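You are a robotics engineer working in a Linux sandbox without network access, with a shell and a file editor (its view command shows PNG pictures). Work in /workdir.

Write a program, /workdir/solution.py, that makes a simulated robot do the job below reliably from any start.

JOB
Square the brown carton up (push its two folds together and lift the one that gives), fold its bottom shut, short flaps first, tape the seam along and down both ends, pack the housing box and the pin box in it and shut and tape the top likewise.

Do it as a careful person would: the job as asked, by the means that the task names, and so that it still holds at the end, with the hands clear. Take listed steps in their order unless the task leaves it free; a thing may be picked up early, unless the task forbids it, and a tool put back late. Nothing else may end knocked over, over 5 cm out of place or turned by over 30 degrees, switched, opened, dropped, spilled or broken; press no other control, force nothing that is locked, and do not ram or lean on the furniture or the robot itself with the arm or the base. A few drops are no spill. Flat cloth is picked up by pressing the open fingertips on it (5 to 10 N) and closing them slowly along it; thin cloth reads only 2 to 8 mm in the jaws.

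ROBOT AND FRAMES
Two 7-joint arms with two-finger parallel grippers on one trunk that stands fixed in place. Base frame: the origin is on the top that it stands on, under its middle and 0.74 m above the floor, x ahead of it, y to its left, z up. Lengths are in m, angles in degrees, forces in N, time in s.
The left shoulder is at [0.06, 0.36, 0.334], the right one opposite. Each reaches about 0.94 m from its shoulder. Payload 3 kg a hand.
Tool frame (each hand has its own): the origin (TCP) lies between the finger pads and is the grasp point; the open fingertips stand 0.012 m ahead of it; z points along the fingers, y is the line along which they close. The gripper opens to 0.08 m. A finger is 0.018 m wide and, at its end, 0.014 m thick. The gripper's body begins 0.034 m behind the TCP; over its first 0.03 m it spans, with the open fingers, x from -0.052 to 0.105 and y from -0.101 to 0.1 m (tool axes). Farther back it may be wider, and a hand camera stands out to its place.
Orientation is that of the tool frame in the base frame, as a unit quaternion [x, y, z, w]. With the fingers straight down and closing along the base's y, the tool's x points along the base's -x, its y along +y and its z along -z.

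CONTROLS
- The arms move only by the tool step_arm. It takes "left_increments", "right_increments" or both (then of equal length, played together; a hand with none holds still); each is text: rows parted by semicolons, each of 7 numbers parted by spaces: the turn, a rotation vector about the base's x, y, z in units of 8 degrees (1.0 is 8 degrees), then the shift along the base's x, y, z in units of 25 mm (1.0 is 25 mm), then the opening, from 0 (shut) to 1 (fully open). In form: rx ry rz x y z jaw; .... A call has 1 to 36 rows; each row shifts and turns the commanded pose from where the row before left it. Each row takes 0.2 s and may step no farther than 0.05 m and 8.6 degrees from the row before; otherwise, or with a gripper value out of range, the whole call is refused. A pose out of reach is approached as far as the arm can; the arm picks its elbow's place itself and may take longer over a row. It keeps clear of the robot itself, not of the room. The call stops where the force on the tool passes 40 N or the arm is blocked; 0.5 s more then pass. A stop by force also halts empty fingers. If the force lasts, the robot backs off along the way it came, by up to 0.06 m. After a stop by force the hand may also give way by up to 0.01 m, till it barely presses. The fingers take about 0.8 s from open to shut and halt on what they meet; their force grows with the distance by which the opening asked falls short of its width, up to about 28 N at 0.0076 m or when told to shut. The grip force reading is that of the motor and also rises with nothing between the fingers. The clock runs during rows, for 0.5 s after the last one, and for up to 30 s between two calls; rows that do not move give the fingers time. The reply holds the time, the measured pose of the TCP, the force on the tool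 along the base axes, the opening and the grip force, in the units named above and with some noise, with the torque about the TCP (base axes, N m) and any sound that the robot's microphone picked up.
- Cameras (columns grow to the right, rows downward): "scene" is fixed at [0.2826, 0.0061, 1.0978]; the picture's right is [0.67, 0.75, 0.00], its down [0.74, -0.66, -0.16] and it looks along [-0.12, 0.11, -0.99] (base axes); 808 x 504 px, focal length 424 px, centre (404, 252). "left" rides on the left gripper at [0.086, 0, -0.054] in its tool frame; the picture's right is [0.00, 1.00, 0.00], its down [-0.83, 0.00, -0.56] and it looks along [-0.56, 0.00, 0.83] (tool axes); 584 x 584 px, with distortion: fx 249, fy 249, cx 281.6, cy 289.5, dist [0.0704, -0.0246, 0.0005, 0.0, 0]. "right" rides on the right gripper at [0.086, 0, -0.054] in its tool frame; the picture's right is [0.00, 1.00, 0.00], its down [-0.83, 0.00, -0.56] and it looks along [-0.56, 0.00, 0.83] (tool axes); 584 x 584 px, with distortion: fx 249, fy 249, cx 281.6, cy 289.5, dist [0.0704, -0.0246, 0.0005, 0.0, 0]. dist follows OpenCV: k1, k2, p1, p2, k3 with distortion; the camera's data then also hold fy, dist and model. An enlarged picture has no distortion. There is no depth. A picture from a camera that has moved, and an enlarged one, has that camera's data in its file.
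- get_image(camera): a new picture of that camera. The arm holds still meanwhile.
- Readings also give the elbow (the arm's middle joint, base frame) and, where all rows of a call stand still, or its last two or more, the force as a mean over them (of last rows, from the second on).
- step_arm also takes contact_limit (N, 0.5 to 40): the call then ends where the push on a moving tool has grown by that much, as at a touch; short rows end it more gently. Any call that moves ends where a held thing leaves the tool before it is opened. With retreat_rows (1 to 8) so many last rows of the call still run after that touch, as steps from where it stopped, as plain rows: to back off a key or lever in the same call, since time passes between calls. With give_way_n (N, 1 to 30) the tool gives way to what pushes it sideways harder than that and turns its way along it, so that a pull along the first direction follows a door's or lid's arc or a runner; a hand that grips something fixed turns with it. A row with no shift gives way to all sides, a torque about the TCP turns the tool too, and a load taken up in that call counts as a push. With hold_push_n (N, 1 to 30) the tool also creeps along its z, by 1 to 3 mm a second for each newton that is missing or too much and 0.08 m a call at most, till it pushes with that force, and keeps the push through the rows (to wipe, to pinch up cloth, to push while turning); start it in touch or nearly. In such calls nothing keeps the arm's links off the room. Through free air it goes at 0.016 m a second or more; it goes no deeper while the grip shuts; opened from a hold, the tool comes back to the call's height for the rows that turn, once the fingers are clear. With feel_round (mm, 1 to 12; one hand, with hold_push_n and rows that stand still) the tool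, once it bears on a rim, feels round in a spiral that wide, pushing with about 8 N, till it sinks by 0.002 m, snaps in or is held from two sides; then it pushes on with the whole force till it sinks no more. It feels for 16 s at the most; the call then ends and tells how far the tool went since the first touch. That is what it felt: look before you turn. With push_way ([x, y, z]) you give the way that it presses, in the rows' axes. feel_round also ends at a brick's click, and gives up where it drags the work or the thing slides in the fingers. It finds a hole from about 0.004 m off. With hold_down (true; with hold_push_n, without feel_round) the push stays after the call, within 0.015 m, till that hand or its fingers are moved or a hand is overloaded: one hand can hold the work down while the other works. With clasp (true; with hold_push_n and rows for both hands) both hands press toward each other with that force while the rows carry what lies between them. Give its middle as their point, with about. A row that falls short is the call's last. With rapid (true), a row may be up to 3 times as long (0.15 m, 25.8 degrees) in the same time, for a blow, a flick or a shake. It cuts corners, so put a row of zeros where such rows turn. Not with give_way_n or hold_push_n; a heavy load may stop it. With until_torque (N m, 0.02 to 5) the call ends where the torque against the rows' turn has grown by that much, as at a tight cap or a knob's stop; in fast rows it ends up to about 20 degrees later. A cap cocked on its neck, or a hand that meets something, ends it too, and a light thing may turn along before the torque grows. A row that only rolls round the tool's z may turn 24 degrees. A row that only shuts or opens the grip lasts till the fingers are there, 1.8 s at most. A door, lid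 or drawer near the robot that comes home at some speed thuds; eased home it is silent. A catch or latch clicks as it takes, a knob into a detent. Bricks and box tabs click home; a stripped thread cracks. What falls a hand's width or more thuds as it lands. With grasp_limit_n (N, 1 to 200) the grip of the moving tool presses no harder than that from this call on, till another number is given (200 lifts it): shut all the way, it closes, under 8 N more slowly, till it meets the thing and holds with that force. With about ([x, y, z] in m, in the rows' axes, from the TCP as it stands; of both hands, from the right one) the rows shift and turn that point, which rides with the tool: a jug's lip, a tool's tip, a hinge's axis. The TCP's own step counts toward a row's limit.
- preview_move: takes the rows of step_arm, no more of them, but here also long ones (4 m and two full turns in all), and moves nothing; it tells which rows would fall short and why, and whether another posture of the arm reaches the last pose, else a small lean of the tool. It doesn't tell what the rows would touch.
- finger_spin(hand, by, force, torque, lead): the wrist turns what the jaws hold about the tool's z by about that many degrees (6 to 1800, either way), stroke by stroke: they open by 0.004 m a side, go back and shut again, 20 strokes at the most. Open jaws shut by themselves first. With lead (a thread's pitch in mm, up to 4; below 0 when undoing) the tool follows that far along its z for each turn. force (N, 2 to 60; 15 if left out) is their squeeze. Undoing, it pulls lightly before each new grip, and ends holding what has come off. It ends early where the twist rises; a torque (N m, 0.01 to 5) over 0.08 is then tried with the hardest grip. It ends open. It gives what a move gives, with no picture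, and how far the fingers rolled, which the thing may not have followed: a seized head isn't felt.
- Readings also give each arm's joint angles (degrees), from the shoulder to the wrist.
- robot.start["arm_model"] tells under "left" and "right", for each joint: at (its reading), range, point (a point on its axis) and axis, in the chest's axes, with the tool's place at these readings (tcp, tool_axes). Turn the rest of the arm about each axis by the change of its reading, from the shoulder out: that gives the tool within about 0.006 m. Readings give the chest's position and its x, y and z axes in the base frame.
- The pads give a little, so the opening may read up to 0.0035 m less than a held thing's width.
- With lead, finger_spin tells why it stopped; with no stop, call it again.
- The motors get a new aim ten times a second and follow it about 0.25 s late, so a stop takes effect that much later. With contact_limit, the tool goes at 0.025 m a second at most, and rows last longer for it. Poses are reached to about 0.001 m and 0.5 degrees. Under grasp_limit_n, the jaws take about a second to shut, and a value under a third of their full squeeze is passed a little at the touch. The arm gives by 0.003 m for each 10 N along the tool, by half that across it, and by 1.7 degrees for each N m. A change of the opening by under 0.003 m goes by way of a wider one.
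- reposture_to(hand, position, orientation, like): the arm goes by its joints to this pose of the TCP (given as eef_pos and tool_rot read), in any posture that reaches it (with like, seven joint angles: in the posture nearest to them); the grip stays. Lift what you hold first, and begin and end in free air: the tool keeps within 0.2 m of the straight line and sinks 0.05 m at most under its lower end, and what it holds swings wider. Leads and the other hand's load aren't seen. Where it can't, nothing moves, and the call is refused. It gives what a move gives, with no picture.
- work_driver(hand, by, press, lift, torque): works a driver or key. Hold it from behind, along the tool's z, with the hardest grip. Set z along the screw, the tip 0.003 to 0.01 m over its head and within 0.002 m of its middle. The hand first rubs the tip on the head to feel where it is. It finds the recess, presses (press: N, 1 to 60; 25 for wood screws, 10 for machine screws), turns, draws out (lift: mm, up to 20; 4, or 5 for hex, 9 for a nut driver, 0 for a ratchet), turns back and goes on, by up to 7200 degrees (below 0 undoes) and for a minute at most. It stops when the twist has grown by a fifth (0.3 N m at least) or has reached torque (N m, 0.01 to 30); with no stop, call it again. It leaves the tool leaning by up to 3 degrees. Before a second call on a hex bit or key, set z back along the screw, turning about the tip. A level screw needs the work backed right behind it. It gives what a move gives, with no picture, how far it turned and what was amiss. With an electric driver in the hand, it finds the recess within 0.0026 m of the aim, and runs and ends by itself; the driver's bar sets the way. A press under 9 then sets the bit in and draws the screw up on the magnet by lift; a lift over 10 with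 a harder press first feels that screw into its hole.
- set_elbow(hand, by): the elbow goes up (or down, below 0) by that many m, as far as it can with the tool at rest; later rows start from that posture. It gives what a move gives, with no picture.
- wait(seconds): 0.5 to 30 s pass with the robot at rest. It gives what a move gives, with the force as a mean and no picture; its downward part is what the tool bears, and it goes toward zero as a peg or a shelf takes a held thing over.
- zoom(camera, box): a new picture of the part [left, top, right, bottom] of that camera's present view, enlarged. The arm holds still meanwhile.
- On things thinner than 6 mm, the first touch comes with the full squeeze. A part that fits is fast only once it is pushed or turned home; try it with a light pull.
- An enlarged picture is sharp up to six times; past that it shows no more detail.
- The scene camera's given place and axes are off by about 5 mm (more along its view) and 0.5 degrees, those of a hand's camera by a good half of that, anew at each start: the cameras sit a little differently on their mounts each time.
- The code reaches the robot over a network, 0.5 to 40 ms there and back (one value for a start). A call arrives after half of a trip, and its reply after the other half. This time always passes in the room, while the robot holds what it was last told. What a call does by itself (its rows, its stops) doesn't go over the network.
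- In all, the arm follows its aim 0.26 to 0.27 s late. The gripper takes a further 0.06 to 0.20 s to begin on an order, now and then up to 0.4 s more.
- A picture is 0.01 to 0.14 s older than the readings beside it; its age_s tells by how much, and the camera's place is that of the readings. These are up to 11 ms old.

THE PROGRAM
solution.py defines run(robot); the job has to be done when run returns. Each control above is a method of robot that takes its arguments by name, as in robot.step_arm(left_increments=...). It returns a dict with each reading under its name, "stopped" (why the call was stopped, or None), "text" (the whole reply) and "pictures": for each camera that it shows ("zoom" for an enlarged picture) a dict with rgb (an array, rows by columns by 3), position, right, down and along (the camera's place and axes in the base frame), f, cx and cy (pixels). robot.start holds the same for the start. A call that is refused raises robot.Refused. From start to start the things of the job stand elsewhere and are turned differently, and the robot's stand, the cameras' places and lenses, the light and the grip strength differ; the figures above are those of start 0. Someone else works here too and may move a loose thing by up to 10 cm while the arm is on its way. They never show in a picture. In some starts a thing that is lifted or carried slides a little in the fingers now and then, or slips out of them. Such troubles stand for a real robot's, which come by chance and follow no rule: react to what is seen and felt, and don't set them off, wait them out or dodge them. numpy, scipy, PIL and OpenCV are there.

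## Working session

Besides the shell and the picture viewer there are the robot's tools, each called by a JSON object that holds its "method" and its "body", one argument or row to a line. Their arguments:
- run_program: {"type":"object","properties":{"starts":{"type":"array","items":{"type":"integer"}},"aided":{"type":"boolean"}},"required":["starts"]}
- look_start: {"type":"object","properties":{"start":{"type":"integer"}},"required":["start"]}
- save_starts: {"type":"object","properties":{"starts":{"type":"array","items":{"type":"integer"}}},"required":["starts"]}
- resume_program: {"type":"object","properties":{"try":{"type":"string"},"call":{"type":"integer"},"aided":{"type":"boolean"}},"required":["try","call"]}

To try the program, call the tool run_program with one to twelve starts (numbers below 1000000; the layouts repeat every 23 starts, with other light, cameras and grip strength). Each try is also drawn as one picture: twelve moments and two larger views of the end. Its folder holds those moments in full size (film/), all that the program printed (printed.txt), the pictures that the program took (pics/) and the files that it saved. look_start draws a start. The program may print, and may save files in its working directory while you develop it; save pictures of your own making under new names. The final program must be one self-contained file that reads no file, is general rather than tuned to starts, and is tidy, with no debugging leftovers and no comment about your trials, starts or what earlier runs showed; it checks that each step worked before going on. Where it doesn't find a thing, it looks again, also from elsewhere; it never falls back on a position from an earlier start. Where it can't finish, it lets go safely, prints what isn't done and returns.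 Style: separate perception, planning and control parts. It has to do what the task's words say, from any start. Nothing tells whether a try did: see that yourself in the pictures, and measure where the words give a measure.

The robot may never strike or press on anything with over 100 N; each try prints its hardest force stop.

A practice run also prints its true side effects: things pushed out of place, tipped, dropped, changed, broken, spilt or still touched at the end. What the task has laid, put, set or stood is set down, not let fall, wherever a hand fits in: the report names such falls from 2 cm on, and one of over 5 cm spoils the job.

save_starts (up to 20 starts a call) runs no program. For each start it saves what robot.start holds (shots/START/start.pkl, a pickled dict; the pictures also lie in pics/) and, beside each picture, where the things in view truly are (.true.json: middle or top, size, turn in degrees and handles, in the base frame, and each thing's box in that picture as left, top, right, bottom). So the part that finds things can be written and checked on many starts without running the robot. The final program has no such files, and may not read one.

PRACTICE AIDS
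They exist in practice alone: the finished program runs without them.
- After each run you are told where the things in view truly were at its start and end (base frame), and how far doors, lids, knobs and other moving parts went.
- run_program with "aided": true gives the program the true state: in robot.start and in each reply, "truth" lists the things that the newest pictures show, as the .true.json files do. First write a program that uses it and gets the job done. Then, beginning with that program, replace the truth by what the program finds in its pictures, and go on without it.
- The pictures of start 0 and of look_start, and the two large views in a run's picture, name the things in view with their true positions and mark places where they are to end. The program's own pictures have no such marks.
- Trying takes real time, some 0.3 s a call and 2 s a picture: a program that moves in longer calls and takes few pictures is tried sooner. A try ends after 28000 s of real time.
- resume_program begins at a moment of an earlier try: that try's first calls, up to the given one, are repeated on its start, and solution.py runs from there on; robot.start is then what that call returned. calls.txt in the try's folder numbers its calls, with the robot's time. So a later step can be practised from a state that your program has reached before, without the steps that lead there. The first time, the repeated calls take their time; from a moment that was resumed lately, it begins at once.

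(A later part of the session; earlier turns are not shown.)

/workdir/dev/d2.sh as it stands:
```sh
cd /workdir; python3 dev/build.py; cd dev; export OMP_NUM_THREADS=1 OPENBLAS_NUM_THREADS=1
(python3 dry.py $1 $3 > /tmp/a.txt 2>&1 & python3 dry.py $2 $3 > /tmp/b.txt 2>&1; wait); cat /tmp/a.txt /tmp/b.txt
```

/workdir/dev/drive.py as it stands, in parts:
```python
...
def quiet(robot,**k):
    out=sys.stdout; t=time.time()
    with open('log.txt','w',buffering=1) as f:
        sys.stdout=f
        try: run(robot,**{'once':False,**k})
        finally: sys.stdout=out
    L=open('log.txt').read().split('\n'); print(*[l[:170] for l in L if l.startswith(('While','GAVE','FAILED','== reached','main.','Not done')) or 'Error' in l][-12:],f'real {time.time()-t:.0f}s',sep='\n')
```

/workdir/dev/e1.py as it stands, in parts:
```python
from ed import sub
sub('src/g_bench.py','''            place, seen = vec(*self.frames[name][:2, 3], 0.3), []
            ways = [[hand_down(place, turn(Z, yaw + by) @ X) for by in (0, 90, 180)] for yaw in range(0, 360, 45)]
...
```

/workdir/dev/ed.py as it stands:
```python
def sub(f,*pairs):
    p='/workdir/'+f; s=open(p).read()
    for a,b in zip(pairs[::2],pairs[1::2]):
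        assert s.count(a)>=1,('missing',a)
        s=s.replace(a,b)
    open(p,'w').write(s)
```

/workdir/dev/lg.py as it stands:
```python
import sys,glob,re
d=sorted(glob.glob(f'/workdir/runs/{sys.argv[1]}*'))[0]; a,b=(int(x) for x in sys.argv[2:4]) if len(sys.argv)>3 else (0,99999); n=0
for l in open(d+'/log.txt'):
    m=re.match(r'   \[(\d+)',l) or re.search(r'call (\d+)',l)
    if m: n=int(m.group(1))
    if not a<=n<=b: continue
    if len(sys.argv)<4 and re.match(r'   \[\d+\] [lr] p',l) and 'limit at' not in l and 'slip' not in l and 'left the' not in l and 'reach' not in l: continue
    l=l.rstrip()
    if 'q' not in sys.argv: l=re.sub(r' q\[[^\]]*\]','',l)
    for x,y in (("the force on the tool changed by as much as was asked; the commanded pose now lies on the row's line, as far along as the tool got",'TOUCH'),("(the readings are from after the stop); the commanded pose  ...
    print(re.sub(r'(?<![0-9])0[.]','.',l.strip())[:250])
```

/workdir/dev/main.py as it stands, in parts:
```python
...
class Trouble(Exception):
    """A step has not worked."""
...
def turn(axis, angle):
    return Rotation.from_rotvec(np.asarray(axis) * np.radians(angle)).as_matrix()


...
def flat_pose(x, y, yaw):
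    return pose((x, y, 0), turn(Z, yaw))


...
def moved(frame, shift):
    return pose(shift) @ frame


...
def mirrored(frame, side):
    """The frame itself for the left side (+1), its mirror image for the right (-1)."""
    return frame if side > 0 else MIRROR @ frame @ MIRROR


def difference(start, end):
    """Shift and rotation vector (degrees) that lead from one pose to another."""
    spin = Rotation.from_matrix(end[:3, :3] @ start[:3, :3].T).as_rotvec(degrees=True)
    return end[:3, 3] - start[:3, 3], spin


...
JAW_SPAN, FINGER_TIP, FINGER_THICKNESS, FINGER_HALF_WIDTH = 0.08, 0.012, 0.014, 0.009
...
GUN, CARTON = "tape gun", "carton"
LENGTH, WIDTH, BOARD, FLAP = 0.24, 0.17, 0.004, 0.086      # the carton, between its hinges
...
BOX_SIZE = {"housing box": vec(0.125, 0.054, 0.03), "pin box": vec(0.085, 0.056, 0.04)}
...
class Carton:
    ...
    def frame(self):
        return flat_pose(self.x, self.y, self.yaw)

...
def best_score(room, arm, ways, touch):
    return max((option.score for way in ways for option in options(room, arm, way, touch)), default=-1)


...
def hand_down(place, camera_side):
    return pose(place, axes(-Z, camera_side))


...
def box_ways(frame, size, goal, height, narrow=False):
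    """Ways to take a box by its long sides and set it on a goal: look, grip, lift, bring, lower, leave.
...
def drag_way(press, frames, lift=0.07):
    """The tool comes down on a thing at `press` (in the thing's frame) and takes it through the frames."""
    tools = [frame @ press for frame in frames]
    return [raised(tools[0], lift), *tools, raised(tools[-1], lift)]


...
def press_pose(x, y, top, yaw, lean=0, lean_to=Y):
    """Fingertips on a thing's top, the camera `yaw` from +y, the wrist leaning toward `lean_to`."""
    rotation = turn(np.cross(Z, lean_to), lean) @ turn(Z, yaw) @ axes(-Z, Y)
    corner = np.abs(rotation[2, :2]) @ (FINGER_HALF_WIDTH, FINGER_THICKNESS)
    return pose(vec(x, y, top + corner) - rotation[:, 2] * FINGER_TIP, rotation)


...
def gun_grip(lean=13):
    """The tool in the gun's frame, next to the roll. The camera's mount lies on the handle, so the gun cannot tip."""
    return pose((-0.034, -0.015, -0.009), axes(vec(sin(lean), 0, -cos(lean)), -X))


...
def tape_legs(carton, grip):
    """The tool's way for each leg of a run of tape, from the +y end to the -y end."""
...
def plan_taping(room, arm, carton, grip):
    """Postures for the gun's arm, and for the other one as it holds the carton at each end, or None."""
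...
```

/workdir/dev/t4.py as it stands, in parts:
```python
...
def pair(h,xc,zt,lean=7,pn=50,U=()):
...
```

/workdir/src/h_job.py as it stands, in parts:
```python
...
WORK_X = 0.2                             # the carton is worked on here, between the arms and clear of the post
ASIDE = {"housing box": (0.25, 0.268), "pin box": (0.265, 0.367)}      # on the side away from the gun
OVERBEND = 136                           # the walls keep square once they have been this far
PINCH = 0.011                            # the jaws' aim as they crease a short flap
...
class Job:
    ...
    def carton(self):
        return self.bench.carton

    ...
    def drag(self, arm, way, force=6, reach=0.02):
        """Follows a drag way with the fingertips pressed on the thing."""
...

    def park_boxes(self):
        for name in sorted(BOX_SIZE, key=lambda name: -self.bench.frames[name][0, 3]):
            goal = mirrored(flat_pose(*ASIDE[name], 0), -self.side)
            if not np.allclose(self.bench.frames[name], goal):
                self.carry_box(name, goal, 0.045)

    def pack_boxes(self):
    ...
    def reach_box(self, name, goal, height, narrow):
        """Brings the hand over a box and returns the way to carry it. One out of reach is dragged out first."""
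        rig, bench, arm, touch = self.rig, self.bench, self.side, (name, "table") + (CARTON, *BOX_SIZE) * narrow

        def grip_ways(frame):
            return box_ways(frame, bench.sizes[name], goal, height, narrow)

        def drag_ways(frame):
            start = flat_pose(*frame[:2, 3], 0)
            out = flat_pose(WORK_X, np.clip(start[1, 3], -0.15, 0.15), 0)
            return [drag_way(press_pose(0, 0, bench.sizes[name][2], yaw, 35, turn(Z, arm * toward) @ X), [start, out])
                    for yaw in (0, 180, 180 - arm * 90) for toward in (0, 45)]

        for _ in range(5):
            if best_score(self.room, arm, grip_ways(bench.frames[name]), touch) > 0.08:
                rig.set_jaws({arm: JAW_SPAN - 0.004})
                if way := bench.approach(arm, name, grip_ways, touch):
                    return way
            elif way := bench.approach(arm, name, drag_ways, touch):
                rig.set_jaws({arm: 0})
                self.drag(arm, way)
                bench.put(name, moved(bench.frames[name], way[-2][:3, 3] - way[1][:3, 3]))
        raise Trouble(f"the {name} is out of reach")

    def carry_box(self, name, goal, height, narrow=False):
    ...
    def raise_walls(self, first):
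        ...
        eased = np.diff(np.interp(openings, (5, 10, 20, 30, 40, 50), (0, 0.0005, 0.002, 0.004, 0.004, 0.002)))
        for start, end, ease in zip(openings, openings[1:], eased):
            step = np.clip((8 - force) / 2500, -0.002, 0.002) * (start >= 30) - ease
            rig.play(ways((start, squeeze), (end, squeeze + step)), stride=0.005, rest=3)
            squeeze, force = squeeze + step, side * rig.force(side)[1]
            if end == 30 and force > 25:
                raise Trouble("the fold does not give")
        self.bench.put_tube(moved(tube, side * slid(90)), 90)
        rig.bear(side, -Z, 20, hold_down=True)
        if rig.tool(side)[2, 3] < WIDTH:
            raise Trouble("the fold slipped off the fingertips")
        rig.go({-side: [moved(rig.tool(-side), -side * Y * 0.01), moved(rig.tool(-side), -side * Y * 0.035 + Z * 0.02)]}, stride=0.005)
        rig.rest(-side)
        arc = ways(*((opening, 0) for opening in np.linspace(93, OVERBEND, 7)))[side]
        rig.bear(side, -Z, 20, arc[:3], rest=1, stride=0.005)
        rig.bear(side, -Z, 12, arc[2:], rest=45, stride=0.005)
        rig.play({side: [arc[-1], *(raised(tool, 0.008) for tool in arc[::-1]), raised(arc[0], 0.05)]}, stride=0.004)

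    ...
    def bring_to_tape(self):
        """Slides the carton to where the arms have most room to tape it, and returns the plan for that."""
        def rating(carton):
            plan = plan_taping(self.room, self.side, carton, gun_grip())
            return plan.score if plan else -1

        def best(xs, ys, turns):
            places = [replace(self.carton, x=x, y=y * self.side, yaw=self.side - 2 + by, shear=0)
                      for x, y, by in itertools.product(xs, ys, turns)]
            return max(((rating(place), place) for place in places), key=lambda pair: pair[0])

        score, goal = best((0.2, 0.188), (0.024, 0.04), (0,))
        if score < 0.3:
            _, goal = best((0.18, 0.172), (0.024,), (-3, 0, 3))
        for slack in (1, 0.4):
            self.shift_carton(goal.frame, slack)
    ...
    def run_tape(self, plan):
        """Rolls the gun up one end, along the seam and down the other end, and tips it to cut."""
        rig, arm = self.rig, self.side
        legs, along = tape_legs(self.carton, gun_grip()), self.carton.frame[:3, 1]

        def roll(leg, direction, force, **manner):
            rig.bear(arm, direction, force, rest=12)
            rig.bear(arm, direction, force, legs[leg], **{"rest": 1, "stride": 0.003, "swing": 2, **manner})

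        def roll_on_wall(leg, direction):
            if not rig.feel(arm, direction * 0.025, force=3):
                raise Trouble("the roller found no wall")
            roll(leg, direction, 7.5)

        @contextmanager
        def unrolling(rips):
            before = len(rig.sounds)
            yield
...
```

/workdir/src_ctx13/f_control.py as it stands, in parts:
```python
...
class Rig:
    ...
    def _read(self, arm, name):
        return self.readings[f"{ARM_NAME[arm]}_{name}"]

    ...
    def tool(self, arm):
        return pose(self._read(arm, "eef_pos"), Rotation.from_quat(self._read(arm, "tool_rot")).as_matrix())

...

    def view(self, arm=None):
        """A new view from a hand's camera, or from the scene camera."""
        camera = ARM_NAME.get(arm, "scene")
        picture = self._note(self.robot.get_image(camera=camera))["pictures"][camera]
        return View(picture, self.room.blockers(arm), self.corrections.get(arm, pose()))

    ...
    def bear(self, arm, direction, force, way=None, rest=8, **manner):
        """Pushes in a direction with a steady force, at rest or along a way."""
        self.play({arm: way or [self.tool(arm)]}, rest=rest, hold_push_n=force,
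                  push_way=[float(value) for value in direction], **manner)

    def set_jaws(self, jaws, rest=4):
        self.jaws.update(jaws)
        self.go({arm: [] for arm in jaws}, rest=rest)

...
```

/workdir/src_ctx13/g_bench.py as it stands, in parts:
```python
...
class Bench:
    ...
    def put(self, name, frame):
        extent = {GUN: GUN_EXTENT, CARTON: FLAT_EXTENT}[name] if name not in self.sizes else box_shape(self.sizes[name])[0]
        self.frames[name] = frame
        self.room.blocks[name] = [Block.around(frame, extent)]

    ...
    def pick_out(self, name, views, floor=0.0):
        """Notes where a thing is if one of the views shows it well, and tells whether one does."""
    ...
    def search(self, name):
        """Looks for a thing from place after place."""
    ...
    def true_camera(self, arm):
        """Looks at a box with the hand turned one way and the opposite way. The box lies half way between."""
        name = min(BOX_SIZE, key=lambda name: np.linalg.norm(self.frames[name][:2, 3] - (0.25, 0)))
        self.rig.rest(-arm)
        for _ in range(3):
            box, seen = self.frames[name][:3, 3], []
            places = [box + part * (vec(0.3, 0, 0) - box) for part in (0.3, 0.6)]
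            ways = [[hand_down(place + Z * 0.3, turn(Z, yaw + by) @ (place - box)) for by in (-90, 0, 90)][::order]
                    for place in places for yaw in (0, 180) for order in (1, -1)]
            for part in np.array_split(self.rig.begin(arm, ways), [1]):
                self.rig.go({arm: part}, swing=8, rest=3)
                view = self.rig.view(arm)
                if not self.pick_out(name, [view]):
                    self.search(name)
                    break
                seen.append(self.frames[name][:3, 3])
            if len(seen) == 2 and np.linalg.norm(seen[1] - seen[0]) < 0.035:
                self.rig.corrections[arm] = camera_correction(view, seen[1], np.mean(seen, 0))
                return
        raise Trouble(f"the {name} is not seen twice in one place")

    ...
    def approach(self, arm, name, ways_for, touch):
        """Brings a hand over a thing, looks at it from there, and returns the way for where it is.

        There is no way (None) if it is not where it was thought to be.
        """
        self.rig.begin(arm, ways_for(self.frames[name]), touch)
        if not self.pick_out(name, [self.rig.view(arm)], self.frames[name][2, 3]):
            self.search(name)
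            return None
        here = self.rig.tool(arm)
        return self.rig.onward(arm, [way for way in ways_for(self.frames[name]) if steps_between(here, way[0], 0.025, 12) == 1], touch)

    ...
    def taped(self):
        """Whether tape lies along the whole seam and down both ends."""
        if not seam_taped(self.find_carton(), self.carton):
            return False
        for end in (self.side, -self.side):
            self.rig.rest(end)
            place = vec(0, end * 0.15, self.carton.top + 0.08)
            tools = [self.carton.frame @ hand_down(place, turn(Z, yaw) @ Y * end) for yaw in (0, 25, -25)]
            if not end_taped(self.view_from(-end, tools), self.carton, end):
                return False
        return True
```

```bash
cd /workdir; python3 dev/lg.py 089_start63 135 160 | cut -c1-230 | grep -v ' rp$'; echo; python3 dev/lg.py 089_start63 195 237 | cut -c1-230 | grep -v ' rp$'; echo; python3 dev/lg.py 089_start63 538 570 | cut -c1-230 | grep -v ' rp$'; python3 dev/lg.py 089_start63 34 69 | cut -c1-200 | grep -v ' rp$'
```

```text
[135] l p[.2661,.1252,.1831] F[-.3,9.8,17.2] o.0 g25 r p[.2253,-.1717,.0465] F[-1.4,-14.7,-1.5] o.0599
[136] l p[.2665,.1249,.1829] F[-1.4,9.0,20.1] o.0 g25 r p[.2254,-.1714,.0464] F[-1.0,-14.5,-1.1] o.0599 {push: 20,'hold_down': True}
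[137] l p[.2662,.1215,.1731] F[-1.6,1.7,16.9] o.0 g25 r p[.2253,-.2065,.0641] F[.2,.2,.4] o.0599
[143] l p[.2659,.0819,.1014] F[-.6,.1,.0] o.0 g24 {push: 20}
[144] l p[.2668,.0096,.0271] F[1.4,4.5,11.9] o.0 g25 {push: 12}
[145] l p[.2668,.0093,.0271] F[.1,3.8,13.5] o.0 g25 {push: 12}
[146] l p[.2641,.1162,.0822] F[.5,-.1,-.8] o.0 g25
[147] l p[.2652,.1221,.1242] F[-.4,-.9,-.3] o.0 g25
[152|pic16] fit_tube [.176,-.133,-11.271,.783] a1.00 v1.00 |
While trying to square the carton up: the carton does not stay square.
[153] r p[.3302,.0041,.3899] F[.3,-.8,-.1] o.0718
[159|pic17] fit_tube [.176,-.132,-11.304,1.73] a1.00 v1.00 |
[159] plan right .44 [-15,-28,89,167,66,31,-157]

[201] l p[.2427,.2607,.0666] F[.4,-.6,-.6] o.0 g24 r p[.2263,-.1978,.0636] F[-.5,-.4,-.1] o.0597
[202] l p[.2417,.2606,.0163] F[.3,1.1,-.3] o.0 g26 r p[.2249,-.1978,.0142] F[.5,-.4,.6] o.0597 {lim: 8}
[203] l p[.2441,.2472,.0172] F[.4,8.2,-.4] o.0 g25 r p[.2254,-.1835,.0129] F[-.8,-8.5,2.4] o.0597
[204] l p[.2435,.2469,.0173] F[2.9,17.3,.9] o.0 g24 r p[.2249,-.183,.0128] F[.2,-17.1,3.9] o.0597
[205] l p[.2422,.2469,.0173] F[2.6,21.3,.7] o.0 g25 r p[.2251,-.1828,.0128] F[-2.2,-20.3,2.5] o.0601
[206] l p[.2439,.2461,.0247] F[2.3,21.6,1.6] o.0 g24 r p[.2251,-.1829,.0128] F[-2.9,-21.4,1.8] o.0601
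[207] l p[.2446,.245,.0398] F[1.2,18.2,3.6] o.0 g24 r p[.2252,-.1822,.0128] F[-1.8,-22.1,5.0] o.0599
[208] l p[.2463,.238,.0693] F[2.1,10.2,4.1] o.0 g25 r p[.2257,-.1824,.0128] F[-2.0,-13.1,3.7] o.06
[209] l p[.2494,.2272,.0952] F[.6,6.6,4.1] o.0 g25 r p[.2259,-.1831,.0128] F[-.8,-7.7,.0] o.0595
[210] l p[.2528,.2262,.1091] F[.3,6.8,3.8] o.0 g25 r p[.2259,-.1755,.0136] F[-.7,-7.3,-1.1] o.0595
[211] l p[.2544,.2223,.1208] F[1.0,7.2,4.6] o.0 g25 r p[.2257,-.1699,.0129] F[-.7,-9.1,-1.1] o.0595
[212] l p[.2554,.2165,.131] F[.8,6.5,4.6] o.0 g24 r p[.2258,-.167,.0138] F[-1.0,-6.0,-.7] o.0595
[213] l p[.2574,.2102,.141] F[-.2,2.9,.7] o.0 g24 r p[.2274,-.1637,.0141] F[.1,-2.7,-1.0] o.0594
[214] l p[.259,.2034,.1488] F[.1,6.7,2.4] o.0 g25 r p[.2271,-.1613,.0176] F[.6,-8.9,2.8] o.0594
[215] l p[.2613,.1962,.1577] F[1.1,10.0,2.6] o.0 g25 r p[.2277,-.1583,.0225] F[-1.2,-11.1,3.0] o.0594
[216] l p[.2647,.1886,.1649] F[.7,7.9,3.7] o.0 g24 r p[.2274,-.1564,.0269] F[-1.3,-9.5,2.3] o.0594
[217] l p[.2668,.1817,.1707] F[.9,7.6,7.7] o.0 g24 r p[.2279,-.1549,.0303] F[-.6,-10.7,-1.1] o.0594
[218] l p[.2687,.1636,.1796] F[1.2,7.2,9.7] o.0 g25 r p[.2262,-.1511,.0408] F[.0,-10.6,-1.8] o.0594
[219] l p[.2696,.1259,.1799] F[.1,8.0,2.2] o.0 g25 r p[.2262,-.1659,.0468] F[-.4,-8.8,-1.4] o.0594
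[220] l p[.2708,.1239,.1784] F[-1.5,6.6,22.7] o.0 g25 r p[.2264,-.1657,.0484] F[-.7,-10.2,-.6] o.0594 {push: 20,'hold_down': True}
[221] l p[.27,.122,.1606] F[1.1,-2.2,8.7] o.0 g25 r p[.2268,-.2015,.0646] F[-.4,-.8,-.3] o.0594
[227] l p[.2691,.0807,.1392] F[.0,-1.4,3.8] o.0 g25 {push: 20}
[228] l p[.2701,.0101,.1178] F[1.3,3.1,12.0] o.0 g25 {push: 12}
[229] l p[.2699,.01,.1176] F[1.1,2.8,11.1] o.0 g25 {push: 12}
[230] l p[.2691,.1168,.1728] F[-.7,-.1,.6] o.0 g25
[231] l p[.2692,.1229,.2145] F[-.2,.3,-.5] o.0 g25
[237|pic20] fit_tube [.213,-.013,-4.76,95.229] a.98 v.87 |
== 3 stand it bottom up call 237 t 499

[538|pic40] fit_carton [.202,-.0,.562,1.905,.209,-.928,-.495,1.917] a.90 v1.00 |
== 8 pack the boxes call 538 t 1131
[541|pic41] fit_carton [.201,.0,.499,1.808,.5,-1.192,-1.156,2.627] a.90 v1.00 |
[541|pic41] find_box [.246,-.295,170.002] a1.00 v.52 |
[543] l p[.412,.3598,.7904] F[-.8,-.2,.7] o.0763
[543] plan left .43 [66,31,6,101,-4,49,74]
[546|pic42] find_box [.246,-.292,170.017] a1.00 v1.00 |
[546] plan left NONE best -9.00
[547] l p[.2725,-.2681,.1644] F[-.5,.4,.2] o.0763
[547] plan left .43 [44,40,34,93,-26,55,78]
[551|pic43] find_box [.246,-.292,169.943] a1.00 v1.00 |
[551] plan left .43 [45,40,33,93,-25,55,77]
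[552] l p[.2659,-.2956,.0782] F[.3,-.8,.0] o.0763
[553] l p[.2671,-.2965,.0524] F[-.6,-.8,.5] o.0763 {lim: 6} stopped in row 8 (left hand): TOUCH
While trying to pack the boxes: a finger met something beside the housing box.
[554] l p[.2677,-.2956,.0523] F[.3,.8,-.4] o.0799
[555] l p[.2696,-.2955,.2323] F[-.1,.5,.5] o.0799
[561|pic44] fit_carton [.201,-.0,.487,1.873,.003,-.903,-1.294,2.54] a.91 v1.00 |
[561|pic44] find_box [.0,.0,.0] a.00 v.00 |
[564] l p[.4118,.36,.7909] F[.1,-.3,-.6] o.0759
[564] plan left .44 [44,41,34,93,-27,55,78]
[567|pic45] find_box [.246,-.292,169.972] a1.00 v1.00 |
[567] plan left .44 [45,40,33,93,-25,55,77]
[568] l p[.2688,-.2965,.0814] F[.4,.5,-.1] o.0759
[569] l p[.2672,-.296,.0521] F[.1,.5,.3] o.0759 {lim: 6} stopped in row 8 (left hand): TOUCH
While trying to pack the boxes: a finger met something beside the housing box.
[570] l p[.2672,-.2959,.0521] F[.5,-.3,.6] o.0803
== 1 set the boxes aside call 34 t 61
[35] l p[.2418,-.0613,.2996] F[-.3,-.4,.0] o.0762
[40|pic9] find_box [.165,-.15,116.016] a1.00 v1.00 |
[41] l p[.1756,-.1695,.0796] F[.0,-.2,1.1] o.0762
[42] l p[.1727,-.1714,.0237] F[-.1,-.2,.1] o.0762 {lim: 6}
[43] l p[.1728,-.1713,.0237] F[-.2,-.5,.1] o.0525 g33
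[44] l p[.2283,-.2679,.0389] F[.0,.2,.0] o.0525 g33
[45] l p[.2276,-.2692,.0239] F[.3,.9,.1] o.0525 g33 {lim: 2.5} stopped in row 10 (left hand): TOUCH
[46] l p[.2276,-.2692,.0239] F[-.7,-1.2,-.2] o.0646
[47] l p[.2289,-.2689,.0981] F[-.1,.6,-.4] o.0646
[51|pic10] find_box [.04,-.198,82.882] a1.00 v1.00 |
[52] l p[.0437,-.1908,.1288] F[.6,-.2,-.4] o.0 g26
[53] l p[.0448,-.1921,.0717] F[-.2,-.5,.3] o.0 g26 {lim: 10}
[54] l p[.0448,-.1925,.0589] F[.1,-.4,.7] o.0 g26 {lim: 2.5} stopped in row 8 (left hand): TOUCH
[55] l p[.0447,-.1925,.0588] F[.1,1.1,6.2] o.0 g26 {push: 6}
[56] l p[.2037,-.1456,.0588] F[-1.9,-.6,6.7] o.0 g26 {push: 6}
[57] l p[.2058,-.1439,.1277] F[-.6,-.1,.3] o.0 g26
[58] l p[.2059,-.1439,.1275] F[-.5,-.3,.2] o.0761
[58] plan left .37 [-3,73,90,124,-76,80,23]
[62|pic11] find_box [.197,-.151,80.635] a1.00 v1.00 |
[62] plan left .37 [-3,73,90,124,-76,81,23]
[63] l p[.1978,-.1522,.0898] F[-.1,-.7,-.6] o.0761
[64] l p[.1953,-.1542,.0326] F[-.1,-.2,-.2] o.0761 {lim: 6}
[65] l p[.1954,-.1542,.0325] F[.4,1.1,.5] o.0563 g33
[66] l p[.2642,-.3686,.0506] F[-.5,-.4,-3.4] o.0563 g34
[67] l p[.2634,-.3675,.0329] F[-.7,-.1,-2.5] o.0563 g33 {lim: 2.5} stopped in row 10 (left hand): TOUCH
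[68] l p[.2633,-.3675,.0328] F[-.7,.4,.1] o.0658
[69] l p[.2617,-.3668,.1092] F[.5,.9,.5] o.0658
== 2 square the carton up call 69 t 139
```

```bash
cd /workdir; python3 dev/lg.py 089_start63 136 143 | cut -c1-230; for r in runs/08[1-9]_start*/log.txt runs/07[6-9]_start*/log.txt; do echo $r; grep -A9 "'hold_push_n': 20, 'hold_down'" $r | grep -v "^   \[[0-9]*\] plan" | grep -E "hold_push_n': (20|12)|\] [lr] p.* [lr] p" | sed -E 's/ q\[[^]]*\]//g; s/ o[0-9.]+//g; s/ g[0-9]+//g' | cut -c1-150 | head -8; done 2>/dev/null | head -150
```

```text
[136] l p[.2665,.1249,.1829] F[-1.4,9.0,20.1] o.0 g25 r p[.2254,-.1714,.0464] F[-1.0,-14.5,-1.1] o.0599 {push: 20,'hold_down': True}
[137] l p[.2662,.1215,.1731] F[-1.6,1.7,16.9] o.0 g25 r p[.2253,-.2065,.0641] F[.2,.2,.4] o.0599
[143] l p[.2659,.0819,.1014] F[-.6,.1,.0] o.0 g24 {push: 20}
runs/081_start25/log.txt
   [117] l p[0.2281, 0.1642, 0.0493] F[0.0, 10.2, -1.0] r p[0.2641, -0.1261, 0.1783] F[1.1, -6.3, 19.3] {'hold_push_n': 20, 'hold_down': True}
   [124] r p[0.2636, -0.0831, 0.1376] F[-0.6, 0.1, 3.3] {'hold_push_n': 20}
   [125] r p[0.2647, -0.0118, 0.1173] F[0.2, -2.8, 11.7] {'hold_push_n': 12}
   [126] r p[0.2647, -0.0115, 0.1173] F[-0.2, -3.9, 11.8] {'hold_push_n': 12}
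   [135] l p[0.3702, 0.0315, 0.3899] F[0.2, 0.4, -0.5] r p[0.4117, -0.3602, 0.7906] F[0.4, -0.2, 0.0] 
runs/081_start27/log.txt
   [118] l p[0.2289, 0.1645, 0.0492] F[0.1, 9.2, -1.0] r p[0.2647, -0.1266, 0.1798] F[-1.3, -5.5, 19.4] {'hold_push_n': 20, 'hold_down': True}
   [125] r p[0.2638, -0.0836, 0.1399] F[-0.4, 0.5, 4.6] {'hold_push_n': 20}
   [126] r p[0.2644, -0.0125, 0.1175] F[1.3, -4.0, 12.1] {'hold_push_n': 12}
   [127] r p[0.2642, -0.0123, 0.1174] F[0.3, -3.9, 11.3] {'hold_push_n': 12}
   [136] l p[0.3697, 0.0315, 0.39] F[0.2, -0.2, -1.0] r p[0.4115, -0.3601, 0.7906] F[0.3, -0.2, 0.2] 
runs/081_start30/log.txt
   [123] l p[0.2667, 0.1325, 0.1814] F[1.0, 10.2, 20.2] r p[0.223, -0.1611, 0.0483] F[-2.6, -14.1, -0.6] {'hold_push_n': 20, 'hold_down': True}
   [124] l p[0.2664, 0.1293, 0.1648] F[-0.9, -0.2, 13.2] r p[0.2229, -0.1949, 0.064] F[-0.1, 0.5, -0.7] 
   [130] l p[0.266, 0.0864, 0.1527] F[-0.8, -4.4, 13.8] {'hold_push_n': 20}
   [131] l p[0.2653, 0.0175, 0.1177] F[1.1, 3.7, 11.9] {'hold_push_n': 12}
   [132] l p[0.2651, 0.0171, 0.1176] F[0.5, 2.5, 11.3] {'hold_push_n': 12}
runs/081_start38/log.txt
   [126] l p[0.2297, 0.1646, 0.0477] F[-1.0, 12.0, -0.9] r p[0.2694, -0.1297, 0.1812] F[1.2, -8.7, 19.1] {'hold_push_n': 20, 'hold_down': True}
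   [127] l p[0.2277, 0.1992, 0.0641] F[0.1, 0.1, -0.1] r p[0.2691, -0.1269, 0.1634] F[0.0, 0.4, 9.1] 
   [133] r p[0.2693, -0.0826, 0.1475] F[-1.8, 5.6, 13.2] {'hold_push_n': 20}
   [134] r p[0.2698, -0.014, 0.117] F[-0.6, -3.4, 11.0] {'hold_push_n': 12}
   [135] r p[0.2698, -0.0135, 0.117] F[0.2, -3.4, 10.9] {'hold_push_n': 12}
runs/085_start25/log.txt
runs/085_start30/log.txt
runs/085_start38/log.txt
runs/085_start51/log.txt
runs/085_start57/log.txt
runs/085_start63/log.txt
runs/085_start72/log.txt
runs/085_start82/log.txt
runs/086_start38/log.txt
runs/086_start82/log.txt
runs/087_start38/log.txt
runs/088_start25/log.txt
runs/089_start30/log.txt
   [145] l p[0.2666, 0.1218, 0.1803] F[-0.3, 5.3, 19.4] r p[0.2237, -0.1714, 0.047] F[-0.1, -9.6, -1.0] {'hold_push_n': 20, 'hold_down': True}
   [146] l p[0.2669, 0.1194, 0.1629] F[-0.5, -0.8, 11.3] r p[0.2245, -0.2058, 0.0643] F[-0.2, -0.6, -0.2] 
   [152] l p[0.2659, 0.0791, 0.1442] F[-0.7, -1.3, 3.8] {'hold_push_n': 20}
   [153] l p[0.2667, 0.0073, 0.1177] F[1.1, 3.5, 12.0] {'hold_push_n': 12}
   [154] l p[0.2665, 0.007, 0.1175] F[1.2, 3.4, 11.9] {'hold_push_n': 12}
runs/089_start38/log.txt
   [138] r p[0.2686, -0.1262, 0.1801] F[-0.9, -5.4, 18.6] {'hold_push_n': 20, 'hold_down': True}
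   [145] r p[0.2691, -0.0841, 0.1397] F[-0.4, 2.0, 5.0] {'hold_push_n': 20}
   [146] r p[0.2709, -0.0127, 0.1175] F[0.9, -3.3, 12.7] {'hold_push_n': 12}
   [147] r p[0.2708, -0.0126, 0.1174] F[0.0, -2.3, 11.6] {'hold_push_n': 12}
   [156] l p[0.3702, 0.0328, 0.3902] F[-0.5, -0.9, -0.1] r p[0.4117, -0.3598, 0.7905] F[-0.6, -0.2, 1.2] 
runs/089_start63/log.txt
   [136] l p[0.2665, 0.1249, 0.1829] F[-1.4, 9.0, 20.1] r p[0.2254, -0.1714, 0.0464] F[-1.0, -14.5, -1.1] {'hold_push_n': 20, 'hold_down': True}
   [137] l p[0.2662, 0.1215, 0.1731] F[-1.6, 1.7, 16.9] r p[0.2253, -0.2065, 0.0641] F[0.2, 0.2, 0.4] 
   [143] l p[0.2659, 0.0819, 0.1014] F[-0.6, 0.1, 0.0] {'hold_push_n': 20}
   [144] l p[0.2668, 0.0096, 0.0271] F[1.4, 4.5, 11.9] {'hold_push_n': 12}
   [145] l p[0.2668, 0.0093, 0.0271] F[0.1, 3.8, 13.5] {'hold_push_n': 12}
   [220] l p[0.2708, 0.1239, 0.1784] F[-1.5, 6.6, 22.7] r p[0.2264, -0.1657, 0.0484] F[-0.7, -10.2, -0.6] {'hold_push_n': 20, 'hold_down': True}
   [221] l p[0.27, 0.122, 0.1606] F[1.1, -2.2, 8.7] r p[0.2268, -0.2015, 0.0646] F[-0.4, -0.8, -0.3] 
   [227] l p[0.2691, 0.0807, 0.1392] F[0.0, -1.4, 3.8] {'hold_push_n': 20}
runs/089_start82/log.txt
   [136] l p[0.2239, 0.1686, 0.0467] F[-0.9, 14.0, -0.3] r p[0.2668, -0.1267, 0.1821] F[0.9, -8.9, 19.5] {'hold_push_n': 20, 'hold_down': True}
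   [137] l p[0.2247, 0.2018, 0.0649] F[0.5, -0.6, -0.6] r p[0.267, -0.1241, 0.1649] F[0.3, 0.3, 11.9] 
   [142] r p[0.267, -0.0805, 0.151] F[-1.2, 3.4, 12.7] {'hold_push_n': 20}
   [143] r p[0.2673, -0.0116, 0.1172] F[1.2, -2.4, 12.1] {'hold_push_n': 12}
   [144] r p[0.2671, -0.0113, 0.1171] F[-0.1, -3.1, 11.1] {'hold_push_n': 12}
runs/076_start1/log.txt
runs/076_start15/log.txt
runs/077_start1/log.txt
   [123] l p[0.259, 0.1242, 0.1819] F[0.0, 7.9, 20.5] r p[0.2196, -0.1708, 0.0493] F[-1.0, -13.4, -0.2] {'hold_push_n': 20, 'hold_down': True}
   [124] l p[0.2591, 0.1211, 0.1658] F[-2.2, 0.8, 16.6] r p[0.2181, -0.2043, 0.065] F[-0.2, -0.4, 0.3] 
   [130] l p[0.2592, 0.078, 0.1562] F[0.1, -3.7, 13.8] {'hold_push_n': 20}
   [131] l p[0.2588, 0.0089, 0.117] F[-0.7, 2.3, 13.4] {'hold_push_n': 12}
   [132] l p[0.2587, 0.0087, 0.1169] F[0.4, 2.1, 12.6] {'hold_push_n': 12}
runs/077_start15/log.txt
   [121] l p[0.2198, 0.172, 0.0477] F[-1.6, 11.6, -0.8] r p[0.2659, -0.1226, 0.1825] F[-0.6, -8.4, 18.5] {'hold_push_n': 20, 'hold_down': True}
   [122] l p[0.2191, 0.2057, 0.0634] F[-0.2, 0.0, -0.2] r p[0.2656, -0.1201, 0.1647] F[-1.0, 0.6, 10.9] 
   [128] r p[0.264, -0.0767, 0.1506] F[-0.6, 4.5, 12.5] {'hold_push_n': 20}
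   [129] r p[0.2634, -0.0079, 0.1176] F[0.8, -4.3, 11.4] {'hold_push_n': 12}
   [130] r p[0.2633, -0.0076, 0.1175] F[1.3, -2.9, 12.2] {'hold_push_n': 12}
runs/077_start4/log.txt
runs/077_start6/log.txt
   [124] l p[0.2666, 0.1196, 0.1822] F[-1.1, 7.7, 19.5] r p[0.2279, -0.1738, 0.05] F[-1.3, -12.6, -0.7] {'hold_push_n': 20, 'hold_down': True}
   [125] l p[0.2666, 0.1168, 0.165] F[-1.0, -0.7, 10.5] r p[0.2288, -0.2072, 0.0662] F[-0.7, -0.3, 0.0] 
   [131] l p[0.2664, 0.0744, 0.15] F[0.2, -4.1, 11.3] {'hold_push_n': 20}
   [132] l p[0.2667, 0.0047, 0.1178] F[1.1, 4.3, 12.0] {'hold_push_n': 12}
   [133] l p[0.2666, 0.0043, 0.1177] F[0.5, 3.4, 12.0] {'hold_push_n': 12}
runs/078_start1/log.txt
runs/079_start1/log.txt
```

```bash
cd /workdir; cp -r src src_ctx14; cat dev/ed.py; python3 - <<'EOF'
import sys; sys.path.insert(0,'dev')
from ed import sub
sub('src/h_job.py',
'''OVERBEND = 136 ''','''TAPING_PLACES = ((0.2, 0.05, 2), (0.19, 0.05, -2.5), (0.18, 0.024, -2.2))     # x, y toward the gun's side, and yaw
OVERBEND = 136 ''',
'''        def rating(carton):
            plan = plan_taping(self.room, self.side, carton, gun_grip())
            return plan.score if plan else -1

        def best(xs, ys, turns):
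            places = [replace(self.carton, x=x, y=y * self.side, yaw=self.side - 2 + by, shear=0)
                      for x, y, by in itertools.product(xs, ys, turns)]
            return max(((rating(place), place) for place in places), key=lambda pair: pair[0])

        score, goal = best((0.2, 0.188), (0.024, 0.04), (0,))
        if score < 0.3:
            _, goal = best((0.18, 0.172), (0.024,), (-3, 0, 3))
''','''        def rating(place):
            plans = [plan_taping(self.room, self.side, replace(place, yaw=place.yaw + by), gun_grip()) for by in (-1.2, 1.2)]
            return min(plan.score if plan else -1 for plan in plans)

        goal = max((replace(self.carton, x=x, y=y * self.side, yaw=yaw, shear=0) for x, y, yaw in TAPING_PLACES), key=rating)
''',
'''        legs, along = tape_legs(self.carton, gun_grip()), self.carton.frame[:3, 1]

        def roll(leg, direction, force, **manner):
            rig.bear(arm, direction, force, rest=12)
            rig.bear(arm, direction, force, legs[leg], **{"rest": 1, "stride": 0.003, "swing": 2, **manner})
''','''        legs, along = tape_legs(self.carton, gun_grip()), self.carton.frame[:3, 1]
        firm = min(rig.grip(arm) / 30, 1)        # in a weak grip, a full push would twist the gun

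        def roll(leg, direction, force, **manner):
            rig.bear(arm, direction, force * firm, rest=12)
            rig.bear(arm, direction, force * firm, legs[leg], **{"rest": 1, "stride": 0.003, "swing": 2, **manner})
''',
'''        rig.bear(side, -Z, 20, hold_down=True)
        if rig.tool(side)[2, 3] < WIDTH:
''','''        rig.bear(side, rig.tool(side)[:3, 2], 20, rest=14, hold_down=True)      # till the hand's body lies on the upper wall
        if rig.tool(side)[2, 3] < WIDTH - 0.02:
''',
'''            goal = mirrored(flat_pose(*ASIDE[name], 0), -self.side)
            if not np.allclose(self.bench.frames[name], goal):
                self.carry_box(name, goal, 0.045)
''','''            if not np.allclose(self.bench.frames[name], self.aside(name)):
                self.carry_box(name, self.aside(name), 0.045)
''',
'''    def park_boxes(self):
''','''    def aside(self, name):
        return mirrored(flat_pose(*ASIDE[name], 0), -self.side)

    def park_boxes(self):
''',
'''        """Brings the hand over a box and returns the way to carry it. One out of reach is dragged out first."""
        rig, bench, arm, touch = self.rig, self.bench, self.side, (name, "table") + (CARTON, *BOX_SIZE) * narrow

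        def grip_ways(frame):
            return box_ways(frame, bench.sizes[name], goal, height, narrow)

        def drag_ways(frame):
            start = flat_pose(*frame[:2, 3], 0)
            out = flat_pose(WORK_X, np.clip(start[1, 3], -0.15, 0.15), 0)
            return [drag_way(press_pose(0, 0, bench.sizes[name][2], yaw, 35, turn(Z, arm * toward) @ X), [start, out])
                    for yaw in (0, 180, 180 - arm * 90) for toward in (0, 45)]

        for _ in range(5):
            if best_score(self.room, arm, grip_ways(bench.frames[name]), touch) > 0.08:
                rig.set_jaws({arm: JAW_SPAN - 0.004})
                if way := bench.approach(arm, name, grip_ways, touch):
                    return way
            elif way := bench.approach(arm, name, drag_ways, touch):
                rig.set_jaws({arm: 0})
                self.drag(arm, way)
                bench.put(name, moved(bench.frames[name], way[-2][:3, 3] - way[1][:3, 3]))
        raise Trouble(f"the {name} is out of reach")
''','''        """Brings the hand over a box and returns the way to carry it. Where the hand has no room, room is made first."""
        bench, arm, touch = self.bench, self.side, (name, "table") + (CARTON, *self.stack) * narrow

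        def grip_ways(frame):
            return box_ways(frame, bench.sizes[name], goal, height, narrow)

        for _ in range(5):
            if best_score(self.room, arm, grip_ways(bench.frames[name]), touch) > 0.08:
                self.rig.set_jaws({arm: JAW_SPAN - 0.004})
                if way := bench.approach(arm, name, grip_ways, touch):
                    return way
            elif narrow:
                astray = max(set(BOX_SIZE) - set(self.stack),
                             key=lambda box: np.linalg.norm(difference(bench.frames[box], self.aside(box))[0]))
                self.slide_box(astray, self.aside(astray))
            else:
                self.slide_box(name, flat_pose(WORK_X, np.clip(bench.frames[name][1, 3], -0.15, 0.15), 0))
        raise Trouble(f"the {name} is out of reach")

    def slide_box(self, name, place):
        bench, arm = self.bench, self.side
        presses = [press_pose(0, 0, bench.sizes[name][2], yaw, 35, turn(Z, arm * toward) @ X)
                   for yaw in (0, 180, 180 - arm * 90) for toward in (0, 45)]

        def drag_ways(frame):
            return [drag_way(press, [flat_pose(*frame[:2, 3], 0), place]) for press in presses]

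        if way := bench.approach(arm, name, drag_ways, (name, "table")):
            self.rig.set_jaws({arm: 0})
            self.drag(arm, way)
            bench.put(name, moved(bench.frames[name], way[-2][:3, 3] - way[1][:3, 3]))
''')
sub('src/f_control.py','''    def view(self, arm=None):''','''    def grip(self, arm):
        return self._read(arm, "grasp_force")

    def view(self, arm=None):''')
sub('src/g_bench.py','''        if not self.pick_out(name, [self.rig.view(arm)], self.frames[name][2, 3]):
            self.search(name)
            return None
''','''        view = self.rig.view(arm)
        for neighbour in set(BOX_SIZE) - {name}:
            if self.frames[neighbour][2, 3] == 0:
                self.pick_out(neighbour, [view])
        if not self.pick_out(name, [view], self.frames[name][2, 3]):
            self.search(name)
            return None
''')
EOF
cat dev/dry.py | head -120
```

```text
def sub(f,*pairs):
    p='/workdir/'+f; s=open(p).read()
    for a,b in zip(pairs[::2],pairs[1::2]):
        assert s.count(a)>=1,('missing',a)
        s=s.replace(a,b)
    open(p,'w').write(s)
"""kinematic dry run"""
import main,pickle,sys,traceback,inspect
from sc import *
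LOG=[]; PATHS=[]
def caller():
    return '/'.join(f.function for f in inspect.stack(0)[2:9][::-1] if f.filename.endswith('main.py') and f.function not in('attempt','go','shift','begin','approach','view_from'))
class Bot:
    Refused=KeyError
    def __init__(s,k): s.start=pickle.load(open(f'/workdir/shots/{k}/start.pkl','rb'))
class FRig(Rig):
    def tool(s,arm): return tool_pose(arm,s.room.joints[arm])
    def force(s,arm):
        c=caller()
        if 'square_up' in c: return vec(0,arm*22,0)
        return vec(0,0,4)
    def opening(s,arm):
        c=caller(); return 0.053 if 'box' in c else 0.022 if 'gun' in c else 0.013
    def view(s,arm=None): return None
    def _swing(s,arm,goal,most): s.room.joints[arm]=np.array(goal,float); return True
    def feel(s,arm,by,**k): s.shift(arm,np.array(by)*0.55); return True
    def bear(s,arm,d,f,way=None,**k):
        s.sounds+=['rip']*3
        if way: s.play({arm:way})
    def play(s,ways,**k):
        for arm,way in ways.items():
            T=[s.tool(arm)]
            for a,b in zip(way,way[1:]):
                sh,sp=difference(a,b); T.append(pose(T[-1][:3,3]+sh,turn(sp,1)@T[-1][:3,:3]))
            if len(T)<2: continue
            P,e=follow(arm,s.room.joints[arm][None],subdivide(T,*FINE)); P=P[0]
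            g=s.room.clearance(arm,P,('table',*s.room.blocks)).min() if len(ways)==1 else 1
            if e[0]>0.005 or joint_margin(P).min()<2 or g<0: LOG.append(f'!{caller()} err{e[0]:.3f} jm{joint_margin(P).min():.0f} gap{g:.3f}')
            s.room.joints[arm]=P[-1]; PATHS.append(P)
        return False
def truth(k):
    T=layout(k); side=1 if T['housing box']['centre'][1]<0 else -1
    F={n:fr(T[n]) for n in BOX_SIZE}
    import json,os
    G=json.load(open('/workdir/dev/layouts.json'))[str(k)]
    F[GUN]=flat_pose(*G['gun']); F[CARTON]=flat_pose(*G['flat'])
    return side,F,G.get('leaf')
def leafblock(x,y,yaw): return [Block.around(flat_pose(x,y,yaw+90)@pose((-0.0965,0,0),turn(Y,28)),cuboid((-0.008,-0.25,0),(0.05,0.25,0.3)))]
def dry(k,upto=99,first=0):
    side,F,lf=truth(k); main.Rig=FRig; job=Job(Bot(k)); b=job.bench
    def survey():
        for arm in ARM_NAME: b.overviews(arm)
        for n,f in F.items(): b.put(n,f)
        if lf: job.room.blocks['leaflet']=leafblock(*lf)
        b.side=side
    b.survey=survey; once=[1]
    def pick_out(name,*a):
        if name==CARTON and abs(b.frames[name][1,3])<0.05 and once: once.pop(); b.put(name,b.frames[name]@flat_pose(0.01,-0.01*side,yaw_of(F[CARTON])+3))
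        return True
    b.pick_out=pick_out
    main.fit_tube=lambda v,f,s,o:Match(vec(*f[:2,3],yaw_of(f),o),1,1)
    main.fit_carton=lambda v,g,d:(g,Match(0,1,1))
    main.seam_taped=main.end_taped=lambda *a:True; main.handle_end=lambda v:1; main.camera_correction=lambda *a:pose(); job.tape_runs=lambda:False
    main.find_box=lambda v,c,size,floor:(lambda f:Match(vec(*f[:2,3],yaw_of(f)),1,1))(b.frames['housing box' if c=='blue' else 'pin box'])
    def pt(*a):
        p=PT(*a)
        if p and 'rating' not in caller(): LOG.append('plan %.2f'%(p.score if p else -9)+f' x{a[2].x:.3f} g{p.gun.score:.2f} h{p.holder.score:.2f} b{p.backstop.score:.2f} '+(' | '.join(parts(replace(a[0],loads={a[1]:gun_load(a[3]),-a[1]:NO_LOAD}),m,o,(CARTON,)) for m,o in((a[1],p.gun),(-a[1],p.holder),(-a[1],p.backstop))) if p.score<0.45 else ''))
        return p
    main.plan_taping=pt
    main.print=lambda *a,**k:LOG.append('plan %.2f'%a[1]) if str(a[0])=='plan' else None
    def ranked(room,arm,found):
        r=RK(room,arm,found)
        if not r or r[0].score<0.3:
            o=r[0] if r else max(found,key=lambda o:o.score,default=None)
            LOG.append(f'{caller()} {o.score:.2f} '+parts(room,arm,o,('table',CARTON)) if o else caller()+' none')
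        return r
    main.ranked=ranked; LOG.clear(); t=time.time()
    for i,(name,step) in enumerate(job.steps()[:upto]):
        n=len(LOG)
        try: step()
        except Trouble as e: LOG.append(f'FAIL {i} {name}: {e}'); break
    print(f'== {k} side {side} {time.time()-t:.0f}s',*dict.fromkeys(LOG),sep='\n   ',flush=True)
    return job
RK=main.ranked; PT=main.plan_taping
if __name__=='__main__':
    for k in sys.argv[1].split(','): dry(int(k),int(sys.argv[2]) if len(sys.argv)>2 else 99)
    pickle.dump(np.vstack(PATHS),open(f'/tmp/paths_{sys.argv[1]}.pkl','wb'))
```

```bash
cd /workdir; python3 - <<'EOF'
import sys; sys.path.insert(0,'dev')
from ed import sub
sub('src/h_job.py',
'''            if not np.allclose(self.bench.frames[name], self.aside(name)):
''','''            if self.astray(name) > 0.01:
''',
'''    def park_boxes(self):
''','''    def astray(self, name):
        return np.linalg.norm(difference(self.bench.frames[name], self.aside(name))[0])

    def park_boxes(self):
''',
'''                astray = max(set(BOX_SIZE) - set(self.stack),
                             key=lambda box: np.linalg.norm(difference(bench.frames[box], self.aside(box))[0]))
                self.slide_box(astray, self.aside(astray))
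''','''                box = max(set(BOX_SIZE) - set(self.stack), key=self.astray)
                self.slide_box(box, self.aside(box))
''')
sub('src/g_bench.py','if self.frames[neighbour][2, 3] == 0:','if self.frames[neighbour][2, 3] < BOARD / 2:')
EOF
cat > solution.py <<'EOF'
import sys; sys.path.insert(0,'/workdir/dev'); import drive
def run(robot):
    drive.quiet(robot,verbose=True,resume=('089_start82',6),until=7,once=True)
EOF
time sh dev/d2.sh 13,1 15,7 | cut -c1-220
```

```text
== 13 side -1 29s
   plan 0.66 x0.190 g0.67 h0.62 b1.00 
   tape/take_gun/free_gun 0.21 jm:4.655 dex:0.064 base:0.006 tape gun:0.001
   tape/taped -0.13 jm:3.500 dex:0.092 other:-0.004
   FAIL 6 tape the bottom: the left arm cannot get at it
== 1 side 1 58s
   plan 0.68 x0.200 g0.67 h1.00 b0.65 
   tape/taped 0.05 jm:15.500 dex:0.134 other:0.001
   pack_boxes/carry_box/reach_box 0.29 jm:13.415 dex:0.080 other:0.009 housing box:0.032 pin box:-0.008 carton:0.012
   pack_boxes/carry_box/reach_box/onward 0.29 jm:13.415 dex:0.077 other:0.009 pin box:-0.000 carton:0.012
   plan 0.48 x0.190 g0.67 h1.00 b0.45 
== 15 side -1 29s
   plan 0.66 x0.190 g0.67 h0.62 b1.00 
   tape/taped -0.13 jm:3.500 dex:0.092 other:-0.004
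   FAIL 6 tape the bottom: the left arm cannot get at it
== 7 side 1 57s
   plan 0.68 x0.200 g0.67 h1.00 b0.65 
   tape/taped 0.05 jm:15.500 dex:0.134 other:0.001
   pack_boxes/carry_box/reach_box 0.29 jm:13.415 dex:0.080 other:0.009 housing box:0.032 pin box:-0.008 carton:0.012
   pack_boxes/carry_box/reach_box/onward 0.29 jm:13.415 dex:0.077 other:0.009 pin box:-0.000 carton:0.012
   plan 0.48 x0.190 g0.67 h1.00 b0.45 
real	1m27.517s
user	2m40.916s
sys	0m10.503s
```

```bash
cd /workdir; python3 - <<'EOF'
import sys; sys.path.insert(0,'dev')
from ed import sub
sub('src/g_bench.py',
'''            place = vec(0, end * 0.15, self.carton.top + 0.08)
            tools = [self.carton.frame @ hand_down(place, turn(Z, yaw) @ Y * end) for yaw in (0, 25, -25)]
''','''            tools = [self.carton.frame @ hand_down((x, end * 0.15, self.carton.top + 0.08), turn(Z, yaw) @ Y * end)
                     for x in (0, 0.04) for yaw in (0, 25, -25)]
''')
EOF
time sh dev/d2.sh 13,1,11 15,4,10 | cut -c1-220
```

```text
== 13 side -1 51s
   plan 0.66 x0.190 g0.67 h0.62 b1.00 
   tape/take_gun/free_gun 0.21 jm:4.655 dex:0.064 base:0.006 tape gun:0.001
   pack_boxes/carry_box/reach_box 0.29 jm:13.415 dex:0.080 other:0.009 housing box:0.032 pin box:-0.008 carton:0.012
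   pack_boxes/carry_box/reach_box/onward 0.29 jm:13.415 dex:0.077 other:0.009 pin box:-0.000 carton:0.012
   plan 0.45 x0.180 g0.50 h0.42 b0.65 jm:13.552 dex:0.078 base:0.014 self:0.016 other:-0.045 pin box:0.020 leaflet:0.013 | jm:10.017 dex:0.017 post:0.024 carton:0.015 | jm:10.476 dex:0.094 post:0.021 carton:0.032
== 1 side 1 57s
   plan 0.68 x0.200 g0.67 h1.00 b0.65 
   pack_boxes/carry_box/reach_box 0.29 jm:13.415 dex:0.080 other:0.009 housing box:0.032 pin box:-0.008 carton:0.012
   pack_boxes/carry_box/reach_box/onward 0.29 jm:13.415 dex:0.077 other:0.009 pin box:-0.000 carton:0.012
   plan 0.48 x0.190 g0.67 h1.00 b0.45 
== 11 side -1 57s
   square_up/draw_flat_carton/align_flat_carton/begin_both/paired 0.25 jm:3.943 dex:0.076 post:0.009 other:-0.028
   plan 0.66 x0.190 g0.67 h0.62 b1.00 
   pack_boxes/carry_box/reach_box 0.29 jm:13.415 dex:0.080 other:0.009 housing box:0.032 pin box:-0.008 carton:0.012
   pack_boxes/carry_box/reach_box/onward 0.29 jm:13.415 dex:0.077 other:0.009 pin box:-0.000 carton:0.012
   plan 0.45 x0.180 g0.54 h0.42 b0.65 jm:13.511 dex:0.078 base:0.014 self:0.024 other:-0.049 pin box:0.020 | jm:10.017 dex:0.017 post:0.024 carton:0.015 | jm:10.476 dex:0.094 post:0.021 carton:0.032
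== 15 side -1 62s
   plan 0.66 x0.190 g0.67 h0.62 b1.00 
   pack_boxes/carry_box/reach_box 0.29 jm:13.415 dex:0.080 other:0.009 housing box:0.032 pin box:-0.008 carton:0.012
   pack_boxes/carry_box/reach_box/onward 0.29 jm:13.415 dex:0.077 other:0.009 pin box:-0.000 carton:0.012
   plan 0.45 x0.180 g0.54 h0.42 b0.65 jm:13.511 dex:0.078 base:0.014 self:0.024 other:-0.049 pin box:0.020 leaflet:0.023 | jm:10.017 dex:0.017 post:0.024 carton:0.015 | jm:10.476 dex:0.094 post:0.021 carton:0.032
== 4 side -1 59s
   park_boxes/carry_box/reach_box 0.28 jm:11.800 dex:0.085 base:0.009 other:0.013 pin box:-0.008
   park_boxes/carry_box/reach_box/onward 0.28 jm:11.800 dex:0.085 base:0.008 other:0.010 pin box:-0.000
   square_up/draw_flat_carton/align_flat_carton/begin_both/paired 0.20 jm:3.261 dex:0.058 post:0.025 other:-0.039
   plan 0.66 x0.190 g0.67 h0.62 b1.00 
   pack_boxes/carry_box/reach_box 0.29 jm:13.415 dex:0.080 other:0.009 housing box:0.032 pin box:-0.008 carton:0.012
   pack_boxes/carry_box/reach_box/onward 0.29 jm:13.415 dex:0.077 other:0.009 pin box:-0.000 carton:0.012
   plan 0.45 x0.180 g0.54 h0.42 b0.65 jm:13.511 dex:0.078 base:0.014 self:0.024 other:-0.049 pin box:0.020 | jm:10.017 dex:0.017 post:0.024 carton:0.015 | jm:10.476 dex:0.094 post:0.021 carton:0.032
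== 10 side -1 53s
   square_up/draw_flat_carton/align_flat_carton/begin_both/paired 0.24 jm:3.775 dex:0.071 post:0.017 other:-0.031
   plan 0.66 x0.190 g0.67 h0.62 b1.00 
   pack_boxes/carry_box/reach_box 0.29 jm:13.415 dex:0.080 other:0.009 housing box:0.032 pin box:-0.008 carton:0.012
   pack_boxes/carry_box/reach_box/onward 0.29 jm:13.415 dex:0.077 other:0.009 pin box:-0.000 carton:0.012
   plan 0.45 x0.180 g0.54 h0.42 b0.65 jm:13.511 dex:0.078 base:0.014 self:0.024 other:-0.049 pin box:0.020 | jm:10.017 dex:0.017 post:0.024 carton:0.015 | jm:10.476 dex:0.094 post:0.021 carton:0.032
real	2m53.188s
user	5m18.949s
sys	0m14.854s
```

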